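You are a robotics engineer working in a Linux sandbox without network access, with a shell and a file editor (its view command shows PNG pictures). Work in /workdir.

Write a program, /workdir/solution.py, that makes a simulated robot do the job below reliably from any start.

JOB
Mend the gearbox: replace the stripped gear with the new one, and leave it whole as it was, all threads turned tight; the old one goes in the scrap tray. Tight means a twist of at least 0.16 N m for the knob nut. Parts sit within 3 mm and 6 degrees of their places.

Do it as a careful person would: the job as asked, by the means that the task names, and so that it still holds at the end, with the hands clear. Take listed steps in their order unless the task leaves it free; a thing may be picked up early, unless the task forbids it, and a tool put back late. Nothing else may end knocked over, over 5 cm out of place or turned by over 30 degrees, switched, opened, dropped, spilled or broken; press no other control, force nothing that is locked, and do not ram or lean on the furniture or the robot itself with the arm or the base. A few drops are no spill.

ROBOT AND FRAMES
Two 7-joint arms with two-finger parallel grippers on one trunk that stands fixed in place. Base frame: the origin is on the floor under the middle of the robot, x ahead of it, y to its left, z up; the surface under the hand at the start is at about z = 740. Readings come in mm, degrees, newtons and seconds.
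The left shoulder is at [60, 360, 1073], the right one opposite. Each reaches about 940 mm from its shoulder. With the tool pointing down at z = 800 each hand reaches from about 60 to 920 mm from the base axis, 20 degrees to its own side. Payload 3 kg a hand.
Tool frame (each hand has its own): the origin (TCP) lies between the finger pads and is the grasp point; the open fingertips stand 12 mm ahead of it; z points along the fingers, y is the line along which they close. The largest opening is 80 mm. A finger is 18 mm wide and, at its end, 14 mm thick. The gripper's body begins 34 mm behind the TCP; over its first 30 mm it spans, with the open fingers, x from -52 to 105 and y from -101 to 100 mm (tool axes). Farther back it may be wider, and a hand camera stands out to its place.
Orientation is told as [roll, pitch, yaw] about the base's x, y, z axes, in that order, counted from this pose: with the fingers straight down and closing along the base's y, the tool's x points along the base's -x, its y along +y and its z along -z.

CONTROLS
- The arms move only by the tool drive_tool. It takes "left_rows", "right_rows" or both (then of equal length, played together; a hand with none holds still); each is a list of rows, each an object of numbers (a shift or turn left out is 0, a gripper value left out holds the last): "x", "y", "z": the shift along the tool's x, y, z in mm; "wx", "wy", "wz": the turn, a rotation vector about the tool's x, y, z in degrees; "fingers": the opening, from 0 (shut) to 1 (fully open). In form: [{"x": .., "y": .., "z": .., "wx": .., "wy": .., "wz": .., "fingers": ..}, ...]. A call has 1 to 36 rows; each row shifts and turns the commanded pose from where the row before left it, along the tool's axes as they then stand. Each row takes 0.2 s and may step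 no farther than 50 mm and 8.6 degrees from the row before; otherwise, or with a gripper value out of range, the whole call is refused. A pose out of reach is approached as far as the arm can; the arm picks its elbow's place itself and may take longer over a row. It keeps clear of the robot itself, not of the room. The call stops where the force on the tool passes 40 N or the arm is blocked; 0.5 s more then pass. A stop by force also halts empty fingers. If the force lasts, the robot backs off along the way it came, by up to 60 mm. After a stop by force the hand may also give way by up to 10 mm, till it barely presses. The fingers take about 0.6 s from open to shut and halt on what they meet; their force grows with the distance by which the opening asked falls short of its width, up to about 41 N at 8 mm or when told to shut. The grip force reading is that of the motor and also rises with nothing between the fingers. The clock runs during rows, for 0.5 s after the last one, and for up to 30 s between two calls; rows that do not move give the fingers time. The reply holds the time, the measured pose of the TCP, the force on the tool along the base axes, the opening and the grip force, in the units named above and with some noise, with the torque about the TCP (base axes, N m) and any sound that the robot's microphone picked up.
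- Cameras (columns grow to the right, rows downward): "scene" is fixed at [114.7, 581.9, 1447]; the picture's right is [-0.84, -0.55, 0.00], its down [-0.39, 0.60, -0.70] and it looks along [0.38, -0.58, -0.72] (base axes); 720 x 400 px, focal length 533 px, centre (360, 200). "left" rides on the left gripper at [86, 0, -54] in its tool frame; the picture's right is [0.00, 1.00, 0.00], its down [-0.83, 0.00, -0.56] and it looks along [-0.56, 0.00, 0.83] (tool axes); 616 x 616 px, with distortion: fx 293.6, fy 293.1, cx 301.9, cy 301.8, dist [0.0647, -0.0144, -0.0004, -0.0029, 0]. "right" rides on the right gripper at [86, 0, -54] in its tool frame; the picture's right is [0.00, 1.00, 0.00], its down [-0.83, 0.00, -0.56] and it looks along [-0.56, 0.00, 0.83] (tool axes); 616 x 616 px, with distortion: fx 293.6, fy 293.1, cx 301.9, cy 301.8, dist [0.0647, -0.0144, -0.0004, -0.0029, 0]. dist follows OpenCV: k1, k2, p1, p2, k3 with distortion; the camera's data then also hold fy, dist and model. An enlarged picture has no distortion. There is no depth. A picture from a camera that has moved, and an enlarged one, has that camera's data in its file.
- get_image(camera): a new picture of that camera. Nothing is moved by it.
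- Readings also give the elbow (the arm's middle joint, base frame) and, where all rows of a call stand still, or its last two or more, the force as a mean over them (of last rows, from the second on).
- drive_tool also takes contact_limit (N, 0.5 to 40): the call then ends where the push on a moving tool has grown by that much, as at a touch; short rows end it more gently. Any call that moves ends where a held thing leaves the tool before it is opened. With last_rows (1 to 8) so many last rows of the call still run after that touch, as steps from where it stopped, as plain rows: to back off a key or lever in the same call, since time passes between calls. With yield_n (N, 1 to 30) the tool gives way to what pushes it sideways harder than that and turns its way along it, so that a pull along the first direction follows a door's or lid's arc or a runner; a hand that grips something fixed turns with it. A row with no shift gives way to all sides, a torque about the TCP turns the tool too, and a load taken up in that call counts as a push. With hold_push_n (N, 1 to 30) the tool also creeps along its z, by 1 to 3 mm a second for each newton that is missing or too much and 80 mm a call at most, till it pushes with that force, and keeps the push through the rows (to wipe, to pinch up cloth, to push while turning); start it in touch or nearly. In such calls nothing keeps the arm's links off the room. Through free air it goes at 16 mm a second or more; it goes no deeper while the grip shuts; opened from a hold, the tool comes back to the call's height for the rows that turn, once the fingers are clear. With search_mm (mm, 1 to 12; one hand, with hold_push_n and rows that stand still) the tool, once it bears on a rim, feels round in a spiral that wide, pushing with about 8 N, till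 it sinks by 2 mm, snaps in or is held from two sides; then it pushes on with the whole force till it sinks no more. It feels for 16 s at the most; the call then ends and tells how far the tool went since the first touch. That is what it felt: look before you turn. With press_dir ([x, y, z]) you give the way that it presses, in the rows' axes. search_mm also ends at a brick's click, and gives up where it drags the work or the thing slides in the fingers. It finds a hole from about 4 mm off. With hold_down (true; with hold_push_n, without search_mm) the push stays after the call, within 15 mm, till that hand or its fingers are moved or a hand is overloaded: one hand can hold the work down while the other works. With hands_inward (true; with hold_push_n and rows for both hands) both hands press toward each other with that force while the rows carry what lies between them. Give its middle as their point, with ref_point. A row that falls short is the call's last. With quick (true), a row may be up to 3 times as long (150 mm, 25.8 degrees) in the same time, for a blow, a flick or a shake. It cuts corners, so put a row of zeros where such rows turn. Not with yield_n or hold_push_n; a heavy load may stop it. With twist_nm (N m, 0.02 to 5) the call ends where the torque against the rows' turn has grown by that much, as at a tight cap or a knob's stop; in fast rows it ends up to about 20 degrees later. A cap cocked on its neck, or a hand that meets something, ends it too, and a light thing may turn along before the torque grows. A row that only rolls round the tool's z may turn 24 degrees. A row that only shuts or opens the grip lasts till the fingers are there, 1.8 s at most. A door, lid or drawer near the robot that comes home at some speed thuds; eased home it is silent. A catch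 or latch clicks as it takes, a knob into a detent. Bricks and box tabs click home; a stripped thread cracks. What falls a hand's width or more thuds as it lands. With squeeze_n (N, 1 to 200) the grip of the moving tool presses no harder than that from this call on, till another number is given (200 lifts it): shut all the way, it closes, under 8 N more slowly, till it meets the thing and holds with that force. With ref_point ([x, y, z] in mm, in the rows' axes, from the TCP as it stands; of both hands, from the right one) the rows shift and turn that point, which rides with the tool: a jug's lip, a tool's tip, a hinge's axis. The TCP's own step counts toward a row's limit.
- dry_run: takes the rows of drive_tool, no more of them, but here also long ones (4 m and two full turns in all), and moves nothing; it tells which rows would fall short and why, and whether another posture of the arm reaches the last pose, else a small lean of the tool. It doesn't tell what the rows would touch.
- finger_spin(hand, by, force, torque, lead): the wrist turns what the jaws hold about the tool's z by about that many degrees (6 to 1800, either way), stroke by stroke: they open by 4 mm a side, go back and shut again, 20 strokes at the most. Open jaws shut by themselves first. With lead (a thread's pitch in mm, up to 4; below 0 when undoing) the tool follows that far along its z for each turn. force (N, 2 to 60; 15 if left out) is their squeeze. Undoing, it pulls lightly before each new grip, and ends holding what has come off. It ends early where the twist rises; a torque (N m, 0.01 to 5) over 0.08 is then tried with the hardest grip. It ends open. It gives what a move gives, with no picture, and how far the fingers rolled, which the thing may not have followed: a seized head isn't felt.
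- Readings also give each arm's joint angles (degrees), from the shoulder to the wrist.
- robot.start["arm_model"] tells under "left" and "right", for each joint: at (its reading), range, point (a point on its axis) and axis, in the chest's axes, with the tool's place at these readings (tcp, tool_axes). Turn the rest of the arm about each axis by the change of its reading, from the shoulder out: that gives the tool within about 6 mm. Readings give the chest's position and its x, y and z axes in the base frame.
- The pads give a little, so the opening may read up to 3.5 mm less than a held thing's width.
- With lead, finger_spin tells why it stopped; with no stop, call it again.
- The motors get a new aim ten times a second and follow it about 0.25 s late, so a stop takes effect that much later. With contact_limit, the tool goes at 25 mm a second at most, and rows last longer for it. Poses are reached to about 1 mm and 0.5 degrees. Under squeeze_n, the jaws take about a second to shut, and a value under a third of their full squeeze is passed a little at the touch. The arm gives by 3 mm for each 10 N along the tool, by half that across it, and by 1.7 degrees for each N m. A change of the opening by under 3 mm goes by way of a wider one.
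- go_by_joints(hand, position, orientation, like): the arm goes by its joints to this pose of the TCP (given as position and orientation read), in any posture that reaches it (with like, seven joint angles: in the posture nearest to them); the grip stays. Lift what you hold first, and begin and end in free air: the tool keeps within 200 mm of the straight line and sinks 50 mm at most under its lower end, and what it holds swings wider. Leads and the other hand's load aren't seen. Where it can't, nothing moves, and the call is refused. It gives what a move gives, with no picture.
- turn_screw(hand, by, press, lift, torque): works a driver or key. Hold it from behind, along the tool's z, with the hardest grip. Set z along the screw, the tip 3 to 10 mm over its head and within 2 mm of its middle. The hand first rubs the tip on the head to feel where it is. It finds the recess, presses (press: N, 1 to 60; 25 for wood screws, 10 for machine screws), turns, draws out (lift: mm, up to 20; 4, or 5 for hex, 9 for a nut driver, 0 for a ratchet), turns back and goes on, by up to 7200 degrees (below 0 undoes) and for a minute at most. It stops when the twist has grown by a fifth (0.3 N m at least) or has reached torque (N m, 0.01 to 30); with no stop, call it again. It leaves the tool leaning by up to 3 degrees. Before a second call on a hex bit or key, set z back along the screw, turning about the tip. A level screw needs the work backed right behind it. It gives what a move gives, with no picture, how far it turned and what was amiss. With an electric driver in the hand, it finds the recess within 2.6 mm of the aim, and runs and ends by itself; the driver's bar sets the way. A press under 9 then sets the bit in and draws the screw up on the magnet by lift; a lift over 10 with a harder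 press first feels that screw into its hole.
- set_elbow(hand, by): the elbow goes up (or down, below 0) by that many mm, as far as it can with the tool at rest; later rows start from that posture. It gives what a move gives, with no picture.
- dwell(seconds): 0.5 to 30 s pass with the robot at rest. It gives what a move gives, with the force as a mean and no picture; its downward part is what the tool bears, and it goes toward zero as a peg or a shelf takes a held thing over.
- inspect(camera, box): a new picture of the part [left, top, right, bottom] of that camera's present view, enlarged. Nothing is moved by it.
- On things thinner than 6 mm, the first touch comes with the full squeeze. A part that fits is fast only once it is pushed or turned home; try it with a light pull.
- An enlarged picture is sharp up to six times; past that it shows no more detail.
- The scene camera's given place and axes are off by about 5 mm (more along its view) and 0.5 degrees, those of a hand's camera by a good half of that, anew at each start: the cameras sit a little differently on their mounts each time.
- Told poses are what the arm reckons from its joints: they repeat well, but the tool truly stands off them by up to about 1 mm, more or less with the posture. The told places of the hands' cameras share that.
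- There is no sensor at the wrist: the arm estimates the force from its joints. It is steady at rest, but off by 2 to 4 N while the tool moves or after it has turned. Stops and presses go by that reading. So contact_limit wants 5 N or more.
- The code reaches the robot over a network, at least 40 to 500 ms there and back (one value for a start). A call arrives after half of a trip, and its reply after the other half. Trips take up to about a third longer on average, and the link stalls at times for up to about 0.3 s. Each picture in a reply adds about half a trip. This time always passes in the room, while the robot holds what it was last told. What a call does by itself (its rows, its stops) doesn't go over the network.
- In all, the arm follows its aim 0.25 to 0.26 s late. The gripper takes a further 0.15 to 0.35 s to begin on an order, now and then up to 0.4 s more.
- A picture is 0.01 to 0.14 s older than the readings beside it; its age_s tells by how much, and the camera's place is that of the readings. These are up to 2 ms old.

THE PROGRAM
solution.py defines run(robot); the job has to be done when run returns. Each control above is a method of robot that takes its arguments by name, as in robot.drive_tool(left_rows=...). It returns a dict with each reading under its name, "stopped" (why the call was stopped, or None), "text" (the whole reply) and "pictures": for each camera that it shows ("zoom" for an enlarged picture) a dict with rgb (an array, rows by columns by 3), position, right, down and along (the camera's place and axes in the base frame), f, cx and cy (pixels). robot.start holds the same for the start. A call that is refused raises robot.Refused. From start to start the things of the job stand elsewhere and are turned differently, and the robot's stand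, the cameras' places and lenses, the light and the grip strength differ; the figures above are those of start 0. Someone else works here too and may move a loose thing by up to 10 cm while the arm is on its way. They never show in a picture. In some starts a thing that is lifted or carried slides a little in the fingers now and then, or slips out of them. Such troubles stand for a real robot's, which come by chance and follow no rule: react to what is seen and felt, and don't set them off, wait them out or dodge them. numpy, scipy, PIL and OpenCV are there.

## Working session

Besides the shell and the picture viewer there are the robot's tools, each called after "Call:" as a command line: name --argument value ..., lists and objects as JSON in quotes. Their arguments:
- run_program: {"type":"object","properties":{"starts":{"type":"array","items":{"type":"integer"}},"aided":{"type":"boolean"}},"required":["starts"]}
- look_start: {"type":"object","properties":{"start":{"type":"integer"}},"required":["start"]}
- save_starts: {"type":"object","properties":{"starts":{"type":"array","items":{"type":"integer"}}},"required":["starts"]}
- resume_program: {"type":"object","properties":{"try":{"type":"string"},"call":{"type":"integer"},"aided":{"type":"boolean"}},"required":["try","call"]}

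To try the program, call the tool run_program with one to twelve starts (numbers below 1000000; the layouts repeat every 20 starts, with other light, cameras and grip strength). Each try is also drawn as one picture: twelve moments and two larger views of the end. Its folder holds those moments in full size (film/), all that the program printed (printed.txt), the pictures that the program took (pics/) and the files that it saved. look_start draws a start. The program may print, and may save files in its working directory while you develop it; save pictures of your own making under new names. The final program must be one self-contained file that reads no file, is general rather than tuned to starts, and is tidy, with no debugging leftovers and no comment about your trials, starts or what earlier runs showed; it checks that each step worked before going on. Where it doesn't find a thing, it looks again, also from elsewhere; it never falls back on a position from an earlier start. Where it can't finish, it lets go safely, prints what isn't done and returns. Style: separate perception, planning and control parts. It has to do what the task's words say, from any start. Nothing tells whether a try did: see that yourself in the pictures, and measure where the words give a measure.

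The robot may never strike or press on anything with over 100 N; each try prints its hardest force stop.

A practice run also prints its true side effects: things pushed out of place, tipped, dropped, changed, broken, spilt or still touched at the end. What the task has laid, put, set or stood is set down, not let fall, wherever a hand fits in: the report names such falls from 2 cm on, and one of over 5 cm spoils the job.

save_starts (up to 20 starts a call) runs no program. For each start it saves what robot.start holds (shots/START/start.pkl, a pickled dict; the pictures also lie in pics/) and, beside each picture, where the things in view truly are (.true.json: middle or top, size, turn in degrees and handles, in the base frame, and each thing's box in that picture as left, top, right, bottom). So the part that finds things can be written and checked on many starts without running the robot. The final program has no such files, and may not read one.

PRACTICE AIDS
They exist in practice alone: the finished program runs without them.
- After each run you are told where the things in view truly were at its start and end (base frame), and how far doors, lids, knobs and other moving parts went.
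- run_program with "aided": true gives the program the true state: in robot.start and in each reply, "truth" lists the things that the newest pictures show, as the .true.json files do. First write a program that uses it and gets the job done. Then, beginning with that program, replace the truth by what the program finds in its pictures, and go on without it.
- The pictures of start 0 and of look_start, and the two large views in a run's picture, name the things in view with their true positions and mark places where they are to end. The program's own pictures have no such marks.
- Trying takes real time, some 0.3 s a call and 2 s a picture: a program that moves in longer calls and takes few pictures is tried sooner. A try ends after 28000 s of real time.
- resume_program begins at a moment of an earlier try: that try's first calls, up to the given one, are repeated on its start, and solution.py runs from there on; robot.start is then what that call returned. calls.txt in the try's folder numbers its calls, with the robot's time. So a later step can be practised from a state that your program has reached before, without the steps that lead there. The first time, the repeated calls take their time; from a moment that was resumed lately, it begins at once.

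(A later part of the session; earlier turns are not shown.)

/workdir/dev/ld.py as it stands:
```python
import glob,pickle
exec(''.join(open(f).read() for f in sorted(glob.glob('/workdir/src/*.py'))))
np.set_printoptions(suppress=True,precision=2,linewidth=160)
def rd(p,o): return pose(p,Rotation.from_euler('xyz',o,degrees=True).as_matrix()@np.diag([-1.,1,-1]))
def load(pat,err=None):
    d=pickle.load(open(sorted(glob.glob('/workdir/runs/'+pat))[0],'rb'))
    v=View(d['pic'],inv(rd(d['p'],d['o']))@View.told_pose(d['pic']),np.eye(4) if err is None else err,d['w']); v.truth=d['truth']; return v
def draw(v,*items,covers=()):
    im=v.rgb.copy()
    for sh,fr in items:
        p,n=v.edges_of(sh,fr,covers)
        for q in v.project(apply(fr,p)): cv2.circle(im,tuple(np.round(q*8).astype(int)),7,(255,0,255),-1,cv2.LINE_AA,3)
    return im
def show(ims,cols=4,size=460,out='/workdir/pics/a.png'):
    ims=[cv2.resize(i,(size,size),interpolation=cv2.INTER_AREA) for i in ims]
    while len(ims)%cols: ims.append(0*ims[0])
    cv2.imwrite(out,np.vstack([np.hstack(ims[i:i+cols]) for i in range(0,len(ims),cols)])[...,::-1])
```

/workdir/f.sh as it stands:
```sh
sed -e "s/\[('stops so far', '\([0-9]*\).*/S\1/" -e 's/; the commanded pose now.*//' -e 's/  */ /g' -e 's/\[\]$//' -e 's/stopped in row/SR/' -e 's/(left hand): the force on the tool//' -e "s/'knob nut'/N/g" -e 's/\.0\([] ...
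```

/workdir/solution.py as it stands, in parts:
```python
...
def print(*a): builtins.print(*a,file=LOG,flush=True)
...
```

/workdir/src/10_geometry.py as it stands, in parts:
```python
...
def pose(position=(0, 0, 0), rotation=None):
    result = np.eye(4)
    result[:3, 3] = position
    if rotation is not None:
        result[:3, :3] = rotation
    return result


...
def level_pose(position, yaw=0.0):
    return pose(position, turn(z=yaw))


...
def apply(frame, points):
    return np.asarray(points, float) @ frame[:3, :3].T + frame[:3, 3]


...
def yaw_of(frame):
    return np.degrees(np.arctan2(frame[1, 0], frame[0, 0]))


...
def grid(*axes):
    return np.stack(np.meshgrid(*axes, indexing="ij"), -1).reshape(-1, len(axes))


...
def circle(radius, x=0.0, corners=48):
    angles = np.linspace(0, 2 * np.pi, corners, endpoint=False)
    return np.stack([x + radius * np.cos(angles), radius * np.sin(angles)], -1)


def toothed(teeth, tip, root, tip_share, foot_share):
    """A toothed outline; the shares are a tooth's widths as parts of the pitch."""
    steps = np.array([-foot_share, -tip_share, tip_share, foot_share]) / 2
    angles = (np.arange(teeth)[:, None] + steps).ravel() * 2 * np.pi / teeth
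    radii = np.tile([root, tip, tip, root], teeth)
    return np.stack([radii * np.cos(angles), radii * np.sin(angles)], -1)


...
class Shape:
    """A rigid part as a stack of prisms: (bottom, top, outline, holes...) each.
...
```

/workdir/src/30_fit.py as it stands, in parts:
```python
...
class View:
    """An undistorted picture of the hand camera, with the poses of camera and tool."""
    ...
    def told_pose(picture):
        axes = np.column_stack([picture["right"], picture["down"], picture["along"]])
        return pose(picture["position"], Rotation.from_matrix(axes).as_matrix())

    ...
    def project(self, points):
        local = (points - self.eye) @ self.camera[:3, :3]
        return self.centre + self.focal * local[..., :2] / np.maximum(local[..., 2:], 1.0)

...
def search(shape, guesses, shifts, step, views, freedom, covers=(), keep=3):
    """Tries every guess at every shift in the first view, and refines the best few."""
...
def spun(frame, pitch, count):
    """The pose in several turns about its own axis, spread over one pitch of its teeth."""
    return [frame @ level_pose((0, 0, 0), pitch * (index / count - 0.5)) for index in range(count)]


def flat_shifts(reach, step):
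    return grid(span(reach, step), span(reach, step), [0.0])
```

View /workdir/pics/a.png

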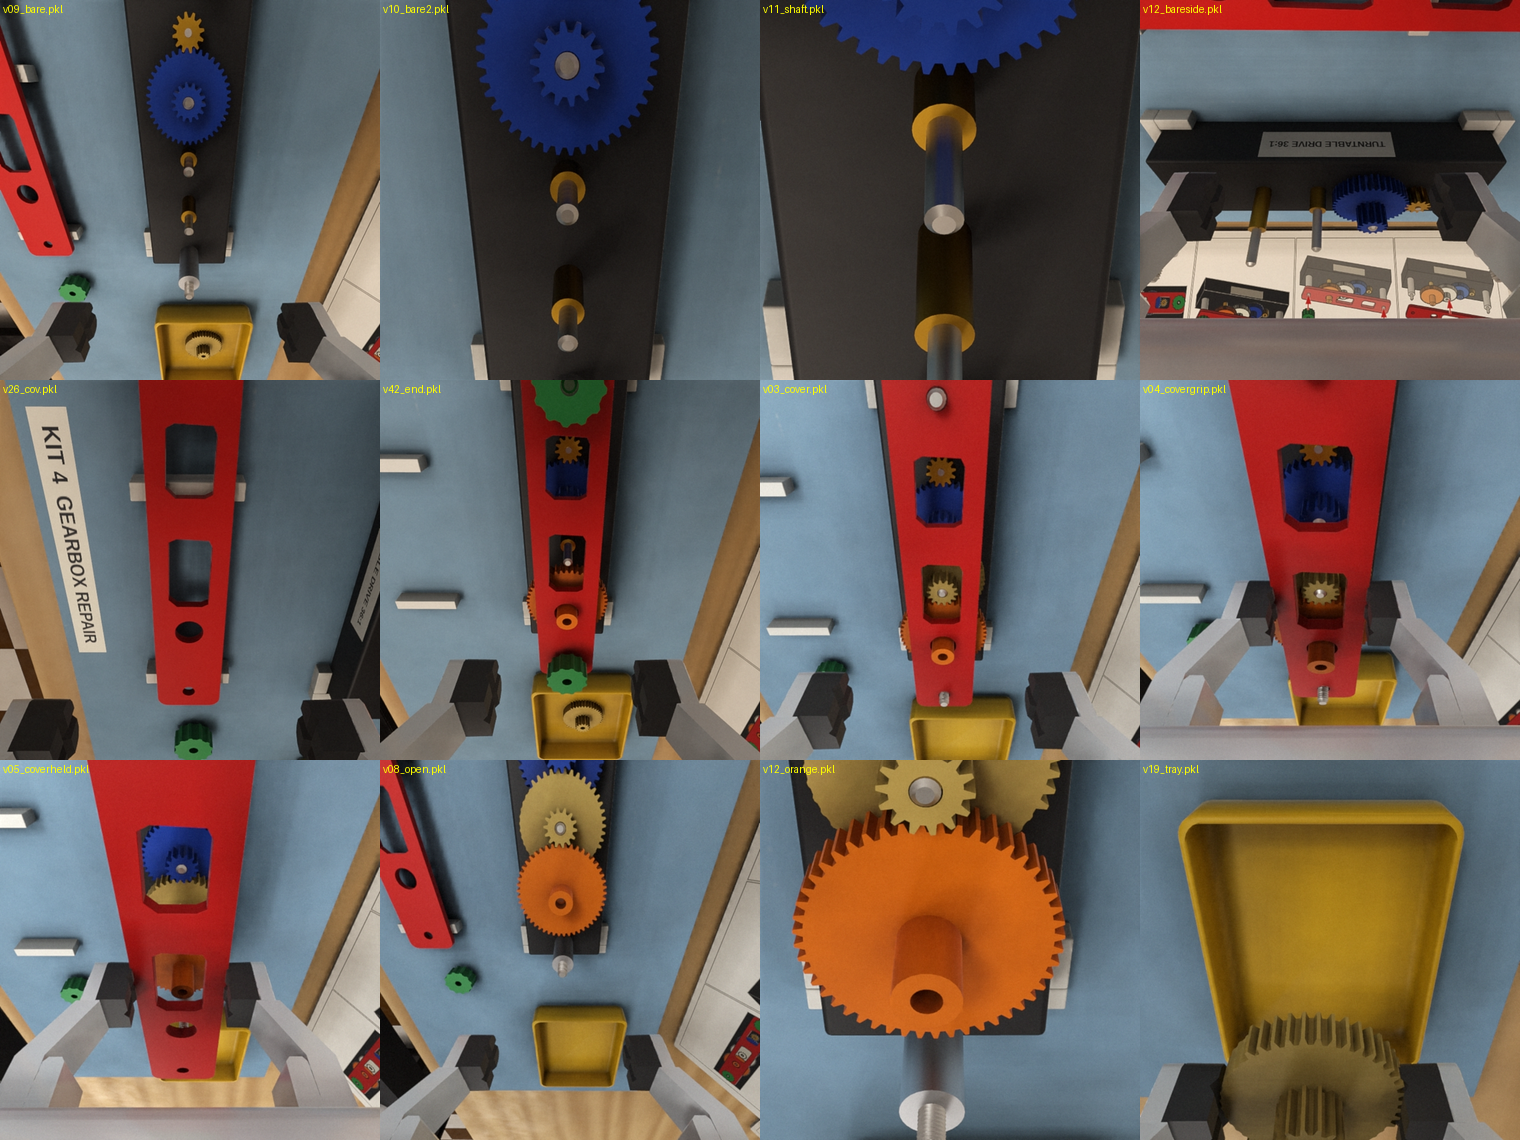

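```bash
cd /workdir && ls runs/006_start13 | grep -v pkl; sh f.sh runs/005_start13/printed.txt | tail -48 | cut -c1-190; tail -5 runs/005_start13/calls.txt | cut -c1-300
```

```text
calls.txt
film
film.png
log.txt
pics
printed.txt
solution.py
tw t 413.5 981 [513.6 180.5 828.6] [ 0. -0.1 -62.1] F [ 0. 0.6 -4.4] T [-0.59 -0.5 0.07] w 25.3 g 28.5 j7 -12.0 S3
tw t 414.3 983 [513.6 180.5 828.6] [ 0. -0.2 -62.9] F [ 0.3 0.3 -4.5] T [-0.59 -0.49 0.09] w 25.3 g 28.8 j7 -12.8 S3
tw t 415.1 986 [513.6 180.5 828.6] [ -0.1 -0.1 -63.1] F [-0.5 0.6 -4.2] T [-0.63 -0.47 0.03] w 25.3 g 28.6 j7 -13.0 S3
tw t 416.0 989 [513.5 180.6 828.6] [ 0. -0.1 -63.8] F [-0.2 0.6 -4.4] T [-0.63 -0.56 0.08] w 25.3 g 29.3 j7 -13.6 S3
tw t 416.8 992 [513.5 180.6 828.6] [ -0.1 0. -64.1] F [-0.1 0.2 -4.5] T [-0.58 -0.53 0.07] w 25.2 g 28.9 j7 -13.9 S3
open t 417.8 994 [513.5 180.6 828.6] [ -0.1 0. -64.7] F [ 0. 0.8 -4.4] T [-0.59 -0.5 -0.15] w 45.2 g 0.1 j7 -14.4 S3
above t 430.8 1015 [513. 19.8 841.5] [ -0.1 0.2 100.8] F [ 0.5 -0.4 -3.9] T [-0.71 -0.53 -0.11] w 24.5 g 16.7 j7 -181.4 S3
on stud t 433.1 1022 [513.1 20.2 836. ] [ -0.2 0.1 100.8] F [-0.6 0.6 0.3] T [-0.03 -0.2 -0.05] w 24.1 g 16.1 j7 -181.2 SR 9  changed by as much as was asked
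 truth [(N, [513, 180, 824], 164, 0), (N, [513, 20, 830], 75, 0)]
first t 434.5 1026 [513. 20.1 835.9] [-0.1 0.1 70.3] F [-2.1 1.6 4.3] T [ 0.18 0.01 -0.03] w 23.8 g 15.7 j7 -210.2 S3
 truth [(N, [513, 180, 824], 164, 0), (N, [513, 20, 830], 47, 0)]
pull t 435.7 1030 [513.3 20.2 835.9] [-0.2 0. 70.5] F [-1.3 0.1 -0.2] T [ 0.19 -0.13 -0.04] w 23.8 g 15.2 j7 -208.8 S3
back t 436.7 1032 [513.3 20.2 835.9] [-0.2 0. 70.5] F [-2.3 1. 4.2] T [ 0.18 -0.15 -0.03] w 23.8 g 15.8 j7 -208.8 S3
 truth [(N, [513, 180, 824], 164, 0), (N, [513, 20, 830], 48, 0)]
 str t 445.8 1049 [512.9 19.7 833.1] [ 0. 0.2 70.5] F [-2. -1. -3.7] T [-0.63 -0.52 -0.13] w 25.3 g 17.7 j7 -208.8 S3
 str t 453.7 1063 [512.8 19.7 832.1] [-0.1 0.2 70.3] F [-1.7 -1.2 0.7] T [-0.55 -0.62 -0.04] w 25.3 g 17.6 j7 -208.9 S3
 str t 461.3 1079 [513.1 20.1 830.6] [-0.3 0. 70.5] F [ 0.7 -0.5 -4.5] T [-0.53 -0.23 -0.23] w 23.8 g 14.3 j7 -208.5 S3
 str t 469.0 1094 [513. 20. 829.3] [-0.2 0.1 70.5] F [ 1.4 -2.3 0.4] T [-0.35 -0.26 -0.02] w 25.2 g 17.9 j7 -208.5 S3
 str t 477.1 1114 [513.9 20.6 828.2] [-0.1 0. 70.6] F [-0.1 1.5 2. ] T [-0.41 -0.44 -0.18] w 25.2 g 17.5 j7 -208.5 S3
 str t 485.2 1150 [513. 20.6 828.1] [ 0. 0. 70.4] F [-1.6 2.1 5.2] T [-0.5 -0.33 -0.15] w 23.8 g 14.2 j7 -208.7 S3
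 truth [(N, [513, 180, 824], 164, 0), (N, [513, 20, 825], 48, 0)]
spin t 526.5 1282 [512.8 20.5 828.7] [ 0. 0.4 163.3] F [-0.6 -3.7 -5.3] T [-0.55 -0.78 -0.25] w 40.6 g 0.0 j7 -123.5 the twist at the wrist rose to the torque asked for S4
14.8, 149.7, -9.3, 64.9, -11.4]
right_elbow: [-56.9, -374.9, 1378]
chest position: [-0.1, -0.1, 1073.2]
chest axes: [[1, 0, 0], [0, 1, 0], [0, 0, 1]]
stops so far: 4, the hardest at 40 N
fingers rolled: 347.0
strokes: 4
stopped: the twist at the wrist rose to the torque asked for
 truth [(N, [513, 180, 824], 164, 0), (N, [513, 20, 824], 50, 0)]
base t 530.7 1293 [512.7 20.2 828.6] [ 0. -0.3 -73.2] F [ 1.8 -2.9 -2.1] T [-0.35 -0.32 -0.05] w 24.7 g 29.0 j7 -11.4 S4
tw t 531.5 1295 [512.5 20.2 828.6] [ 0.2 -0.2 -73.4] F [ 0.4 -2.3 -2.1] T [-0.37 -0.23 0.07] w 24.7 g 28.4 j7 -11.4 S4
tw t 532.3 1298 [512.7 20.1 828.5] [ 0.1 -0.1 -73.6] F [ 1.2 -2.3 -2.9] T [-0.35 -0.33 0.09] w 24.7 g 29.1 j7 -11.7 S4
tw t 533.1 1300 [512.6 20.2 828.5] [ 0.1 -0.4 -74.3] F [ 1.1 -2.9 -2.6] T [-0.24 -0.19 0.04] w 24.7 g 29.2 j7 -12.4 S4
tw t 533.9 1303 [512.7 20.1 828.5] [ 0.1 -0.3 -75.1] F [ 0.7 -2. -1.4] T [-0.35 -0.14 0.11] w 24.7 g 29.1 j7 -13.1 S4
tw t 534.7 1305 [512.7 20.1 828.5] [ 0. -0.3 -75.3] F [ 1.7 -2.7 -2.7] T [-0.29 -0.29 0.01] w 24.7 g 28.9 j7 -13.3 S4
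tw t 535.5 1308 [512.8 20.1 828.5] [ 0. -0.2 -75.9] F [ 0.8 -3.1 -2.9] T [-0.31 -0.35 0.11] w 24.7 g 29.3 j7 -13.9 S4
tw t 536.4 1310 [512.7 20.1 828.5] [ 0.1 -0.4 -77.8] F [ 1.3 -4.7 -3.4] T [-0.29 -0.24 0.2 ] w 24.8 g 28.6 j7 -15.6 S4
tw t 537.1 1313 [512.8 20.1 828.5] [ 0. -0.2 -79.7] F [ 0.4 -3.7 -3.5] T [-0.24 -0.39 0.14] w 24.8 g 29.5 j7 -17.3 S4
tw t 538.0 1316 [512.8 20.1 828.5] [ 0.1 -0.1 -81.8] F [ 1.5 -3.1 -4.1] T [-0.31 -0.19 0.08] w 24.8 g 29.4 j7 -19.2 S4
tw t 538.8 1319 [512.8 20.1 828.5] [ 0.1 -0.2 -83.5] F [ 0.7 -2.4 -3.8] T [-0.46 -0.45 0.09] w 24.8 g 28.9 j7 -20.6 S4
tw t 539.6 1322 [512.8 20.1 828.5] [ 0.1 -0.2 -85.7] F [ 1.5 -2.4 -3.9] T [-0.38 -0.29 0.14] w 24.8 g 29.1 j7 -22.7 S4
tw t 540.4 1325 [512.7 20.1 828.5] [ 0.2 -0.1 -87.5] F [ 1.4 -2.5 -3.7] T [-0.4 -0.26 0.17] w 24.8 g 28.9 j7 -24.2 S4
tw t 541.2 1327 [512.8 20.2 828.5] [ 0.1 -0.1 -89.7] F [ 0. -3.3 -3.2] T [-0.32 -0.39 0.13] w 25.0 g 29.0 j7 -26.3 S4
tw t 542.0 1330 [512.8 20.4 828.5] [ 0. -0.1 -91.8] F [ 0.4 -3.1 -3.4] T [-0.31 -0.45 0.17] w 25.2 g 28.6 j7 -28.3 S4
open t 543.5 1333 [512.3 20.4 828.6] [ 0.5 -0.2 -92.5] F [ 0.2 -2.4 -3.5] T [-0.43 -0.53 -0.13] w 45.1 g 0.2 j7 -28.5 S4
 truth [(N, [513, 180, 824], 164, 0), (N, [513, 20, 824], 36, 0), ('gearbox cover', [512, 100, 813], -90, 0), ('new gear', [448, 290, 759], 124, 0), ('orange gear', [513, 64, 812], -92, 0)]
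261 542.0 s drive_tool
262 543.5 s drive_tool
263 544.5 s drive_tool
264 545.7 s drive_tool
265 545.8 s inspect
```

```bash
cd /workdir && grep -n -A12 '^def stroke' runs/005_start0/solution.py; cat > dev/t6.py <<'E'
exec(open('/workdir/dev/ld.py').read())
for i in range(8):
    s=pickle.load(open(f'shots/{i}/start.pkl','rb')); p=s['pictures']['left']
    m=inv(rd(s['left_position'],s['left_orientation']))@View.told_pose(p)
    print(i,m[:3,3],Rotation.from_matrix(m[:3,:3]).as_euler('zyx',degrees=True),p['f'],p['fy'],p['cx'],p['cy'],p['dist'])
print('within run')
for f in sorted(glob.glob('runs/005_start13/v*.pkl'))[:12]:
    d=pickle.load(open(f,'rb')); m=inv(rd(d['p'],d['o']))@View.told_pose(d['pic']); print(m[:3,3],Rotation.from_matrix(m[:3,:3]).as_euler('zyx',degrees=True),d['pic']['f'],d['pic']['cx'],d['pic']['cy'],d['pic'].get('age_s'))
def rect(v,fr,z,r=26,n=460):
    g=grid(np.linspace(r,-r,n),np.linspace(-r,r,n))[:,::-1]
    px=v.project(apply(fr,np.column_stack([g,0*g[:,0]+z]))).reshape(n,n,2).astype('f')
    return cv2.remap(v.rgb,px[...,0],px[...,1],cv2.INTER_LINEAR)
W=Shape([(0,8,toothed(44,23,21.1,.25,.65)),(8,19,circle(7),circle(2.75))],.5)
ims=[]
for pat,name,z in(('005_start0/v12*','new gear',750),('004_start0/v16*','stripped gear',790)):
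    v=load(pat); t=[t for t in v.truth if t['name']==name and 'centre' in t][0]
    f=search(W,spun(level_pose([*t['centre'][:2],z],t['yaw']),360/44,5),flat_shifts(6,.5),.5,[v],FREE); print(t['centre'],t['yaw'],f.pose[:3,3],yaw_of(f.pose),f.score)
    ims+=[rect(v,f.pose,8),rect(v,f.pose,19,10)]
v=load('005_start0/v24*'); ims.append(rect(v,level_pose([463-115,80,750],-90),12,80))
v=load('004_start0/v07*'); ims.append(rect(v,level_pose([463-115,100,762],-90),5,100))
v=load('005_start13/v10*'); ims.append(rect(v,level_pose([512.6,125.8,747.3],-90),49,26))
v=load('004_start0/v20*'); ims.append(v.rgb)
show(ims)
E
python dev/t6.py
```

```text
54:def stroke(L,deg,lead,grip=21,back=True,**k):
55-    n=int(np.ceil(abs(deg)/23.9))
56-    r=L.drive([{'fingers':grip/80}]+[{'wz':deg/n,'z':lead*deg/360/n}]*n,**k); L.say(' str')
57-    if r['stopped']: L.sync(); return r
58-    if back:
59-        L.drive([{'fingers':36/80}]+[{'wz':-deg/n}]*n)
60-    L.sync(); return r
61-def turn(L,deg):
62-    n=int(np.ceil(abs(deg)/23.9)) or 1
63-    L.drive([{'wz':deg/n}]*n); L.cR=L.cR@Rot.from_rotvec([0,0,deg],degrees=True).as_matrix()
64-def to_j7(L,j):
65-    turn(L,L.rep['left_joint angles'][6]-j)
66-def fine(L,p,o):
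0 [ 86.    -0.35 -53.2 ] [ 89.98 -34.23  -0.07] 293.6 293.1 301.9 301.8 [ 0.06 -0.01 -0.   -0.    0.  ]
1 [ 86.6  -0.3 -53.5] [ 89.92 -34.16  -0.12] 293.6 293.1 301.9 301.8 [ 0.06 -0.01 -0.   -0.    0.  ]
2 [ 85.6  -0.5 -52.9] [ 90.01 -34.13   0.07] 293.6 293.1 301.9 301.8 [ 0.06 -0.01 -0.   -0.    0.  ]
3 [ 87.2   0.1 -53.4] [ 90.07 -34.22   0.01] 293.6 293.1 301.9 301.8 [ 0.06 -0.01 -0.   -0.    0.  ]
4 [ 85.6  -0.3 -53.1] [ 90.13 -34.23   0.04] 293.6 293.1 301.9 301.8 [ 0.06 -0.01 -0.   -0.    0.  ]
5 [ 85.8   -0.25 -53.2 ] [ 89.95 -34.24  -0.07] 293.6 293.1 301.9 301.8 [ 0.06 -0.01 -0.   -0.    0.  ]
6 [ 86.09   0.8  -53.25] [ 90.02 -34.23   0.01] 293.6 293.1 301.9 301.8 [ 0.06 -0.01 -0.   -0.    0.  ]
7 [ 85.5   0.3 -53.3] [ 89.96 -34.2    0.06] 293.6 293.1 301.9 301.8 [ 0.06 -0.01 -0.   -0.    0.  ]
within run
[ 86.43  -0.75 -53.45] [ 89.73 -34.17  -0.12] 1235.9 300.6 -125.8 0.024
[ 85.77  -0.35 -53.4 ] [ 90.08 -34.29   0.19] 1228.0 310.9 -133.0 0.029
[ 86.11   0.35 -53.65] [ 90.   -34.12  -0.08] 1159.2 308.7 -187.8 0.021
[ 86.8   -0.5  -53.85] [ 89.8  -34.13  -0.06] 1235.9 308.9 -121.6 0.042
[ 85.66  -0.28 -53.4 ] [ 90.06 -34.27   0.1 ] 1236.6 313.0 -134.1 0.034
[ 85.79  -0.41 -53.6 ] [ 90.11 -34.3    0.09] 1244.7 315.0 -120.7 0.049
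[ 85.84  -0.46 -53.2 ] [ 90.02 -34.28   0.11] 1270.1 317.4 -112.7 0.021
[ 85.9    0.41 -53.75] [ 90.14 -34.25   0.02] 1159.2 308.7 -187.8 0.028
[ 86.71   0.09 -53.45] [ 89.92 -34.17  -0.14] 392.2 307.0 385.3 0.026
[ 86.41   0.3  -53.35] [ 89.9  -34.11  -0.1 ] 848.3 308.0 576.0 0.029
[ 86.51   0.75 -53.45] [ 90.03 -34.13  -0.07] 1647.3 301.1 150.6 0.033
[ 85.77  -0.14 -53.38] [ 90.1  -34.28   0.09] 445.9 308.0 160.8 0.036
[401.0, 326.0, 759.0] -96.0 [397.47 326.91 750.29] -93.41068846219643 0.7370244561632299
[463.0, 95.0, 799.0] -90.0 [459.1   96.23 790.61] -87.53092034419569 0.46122827512636927
```

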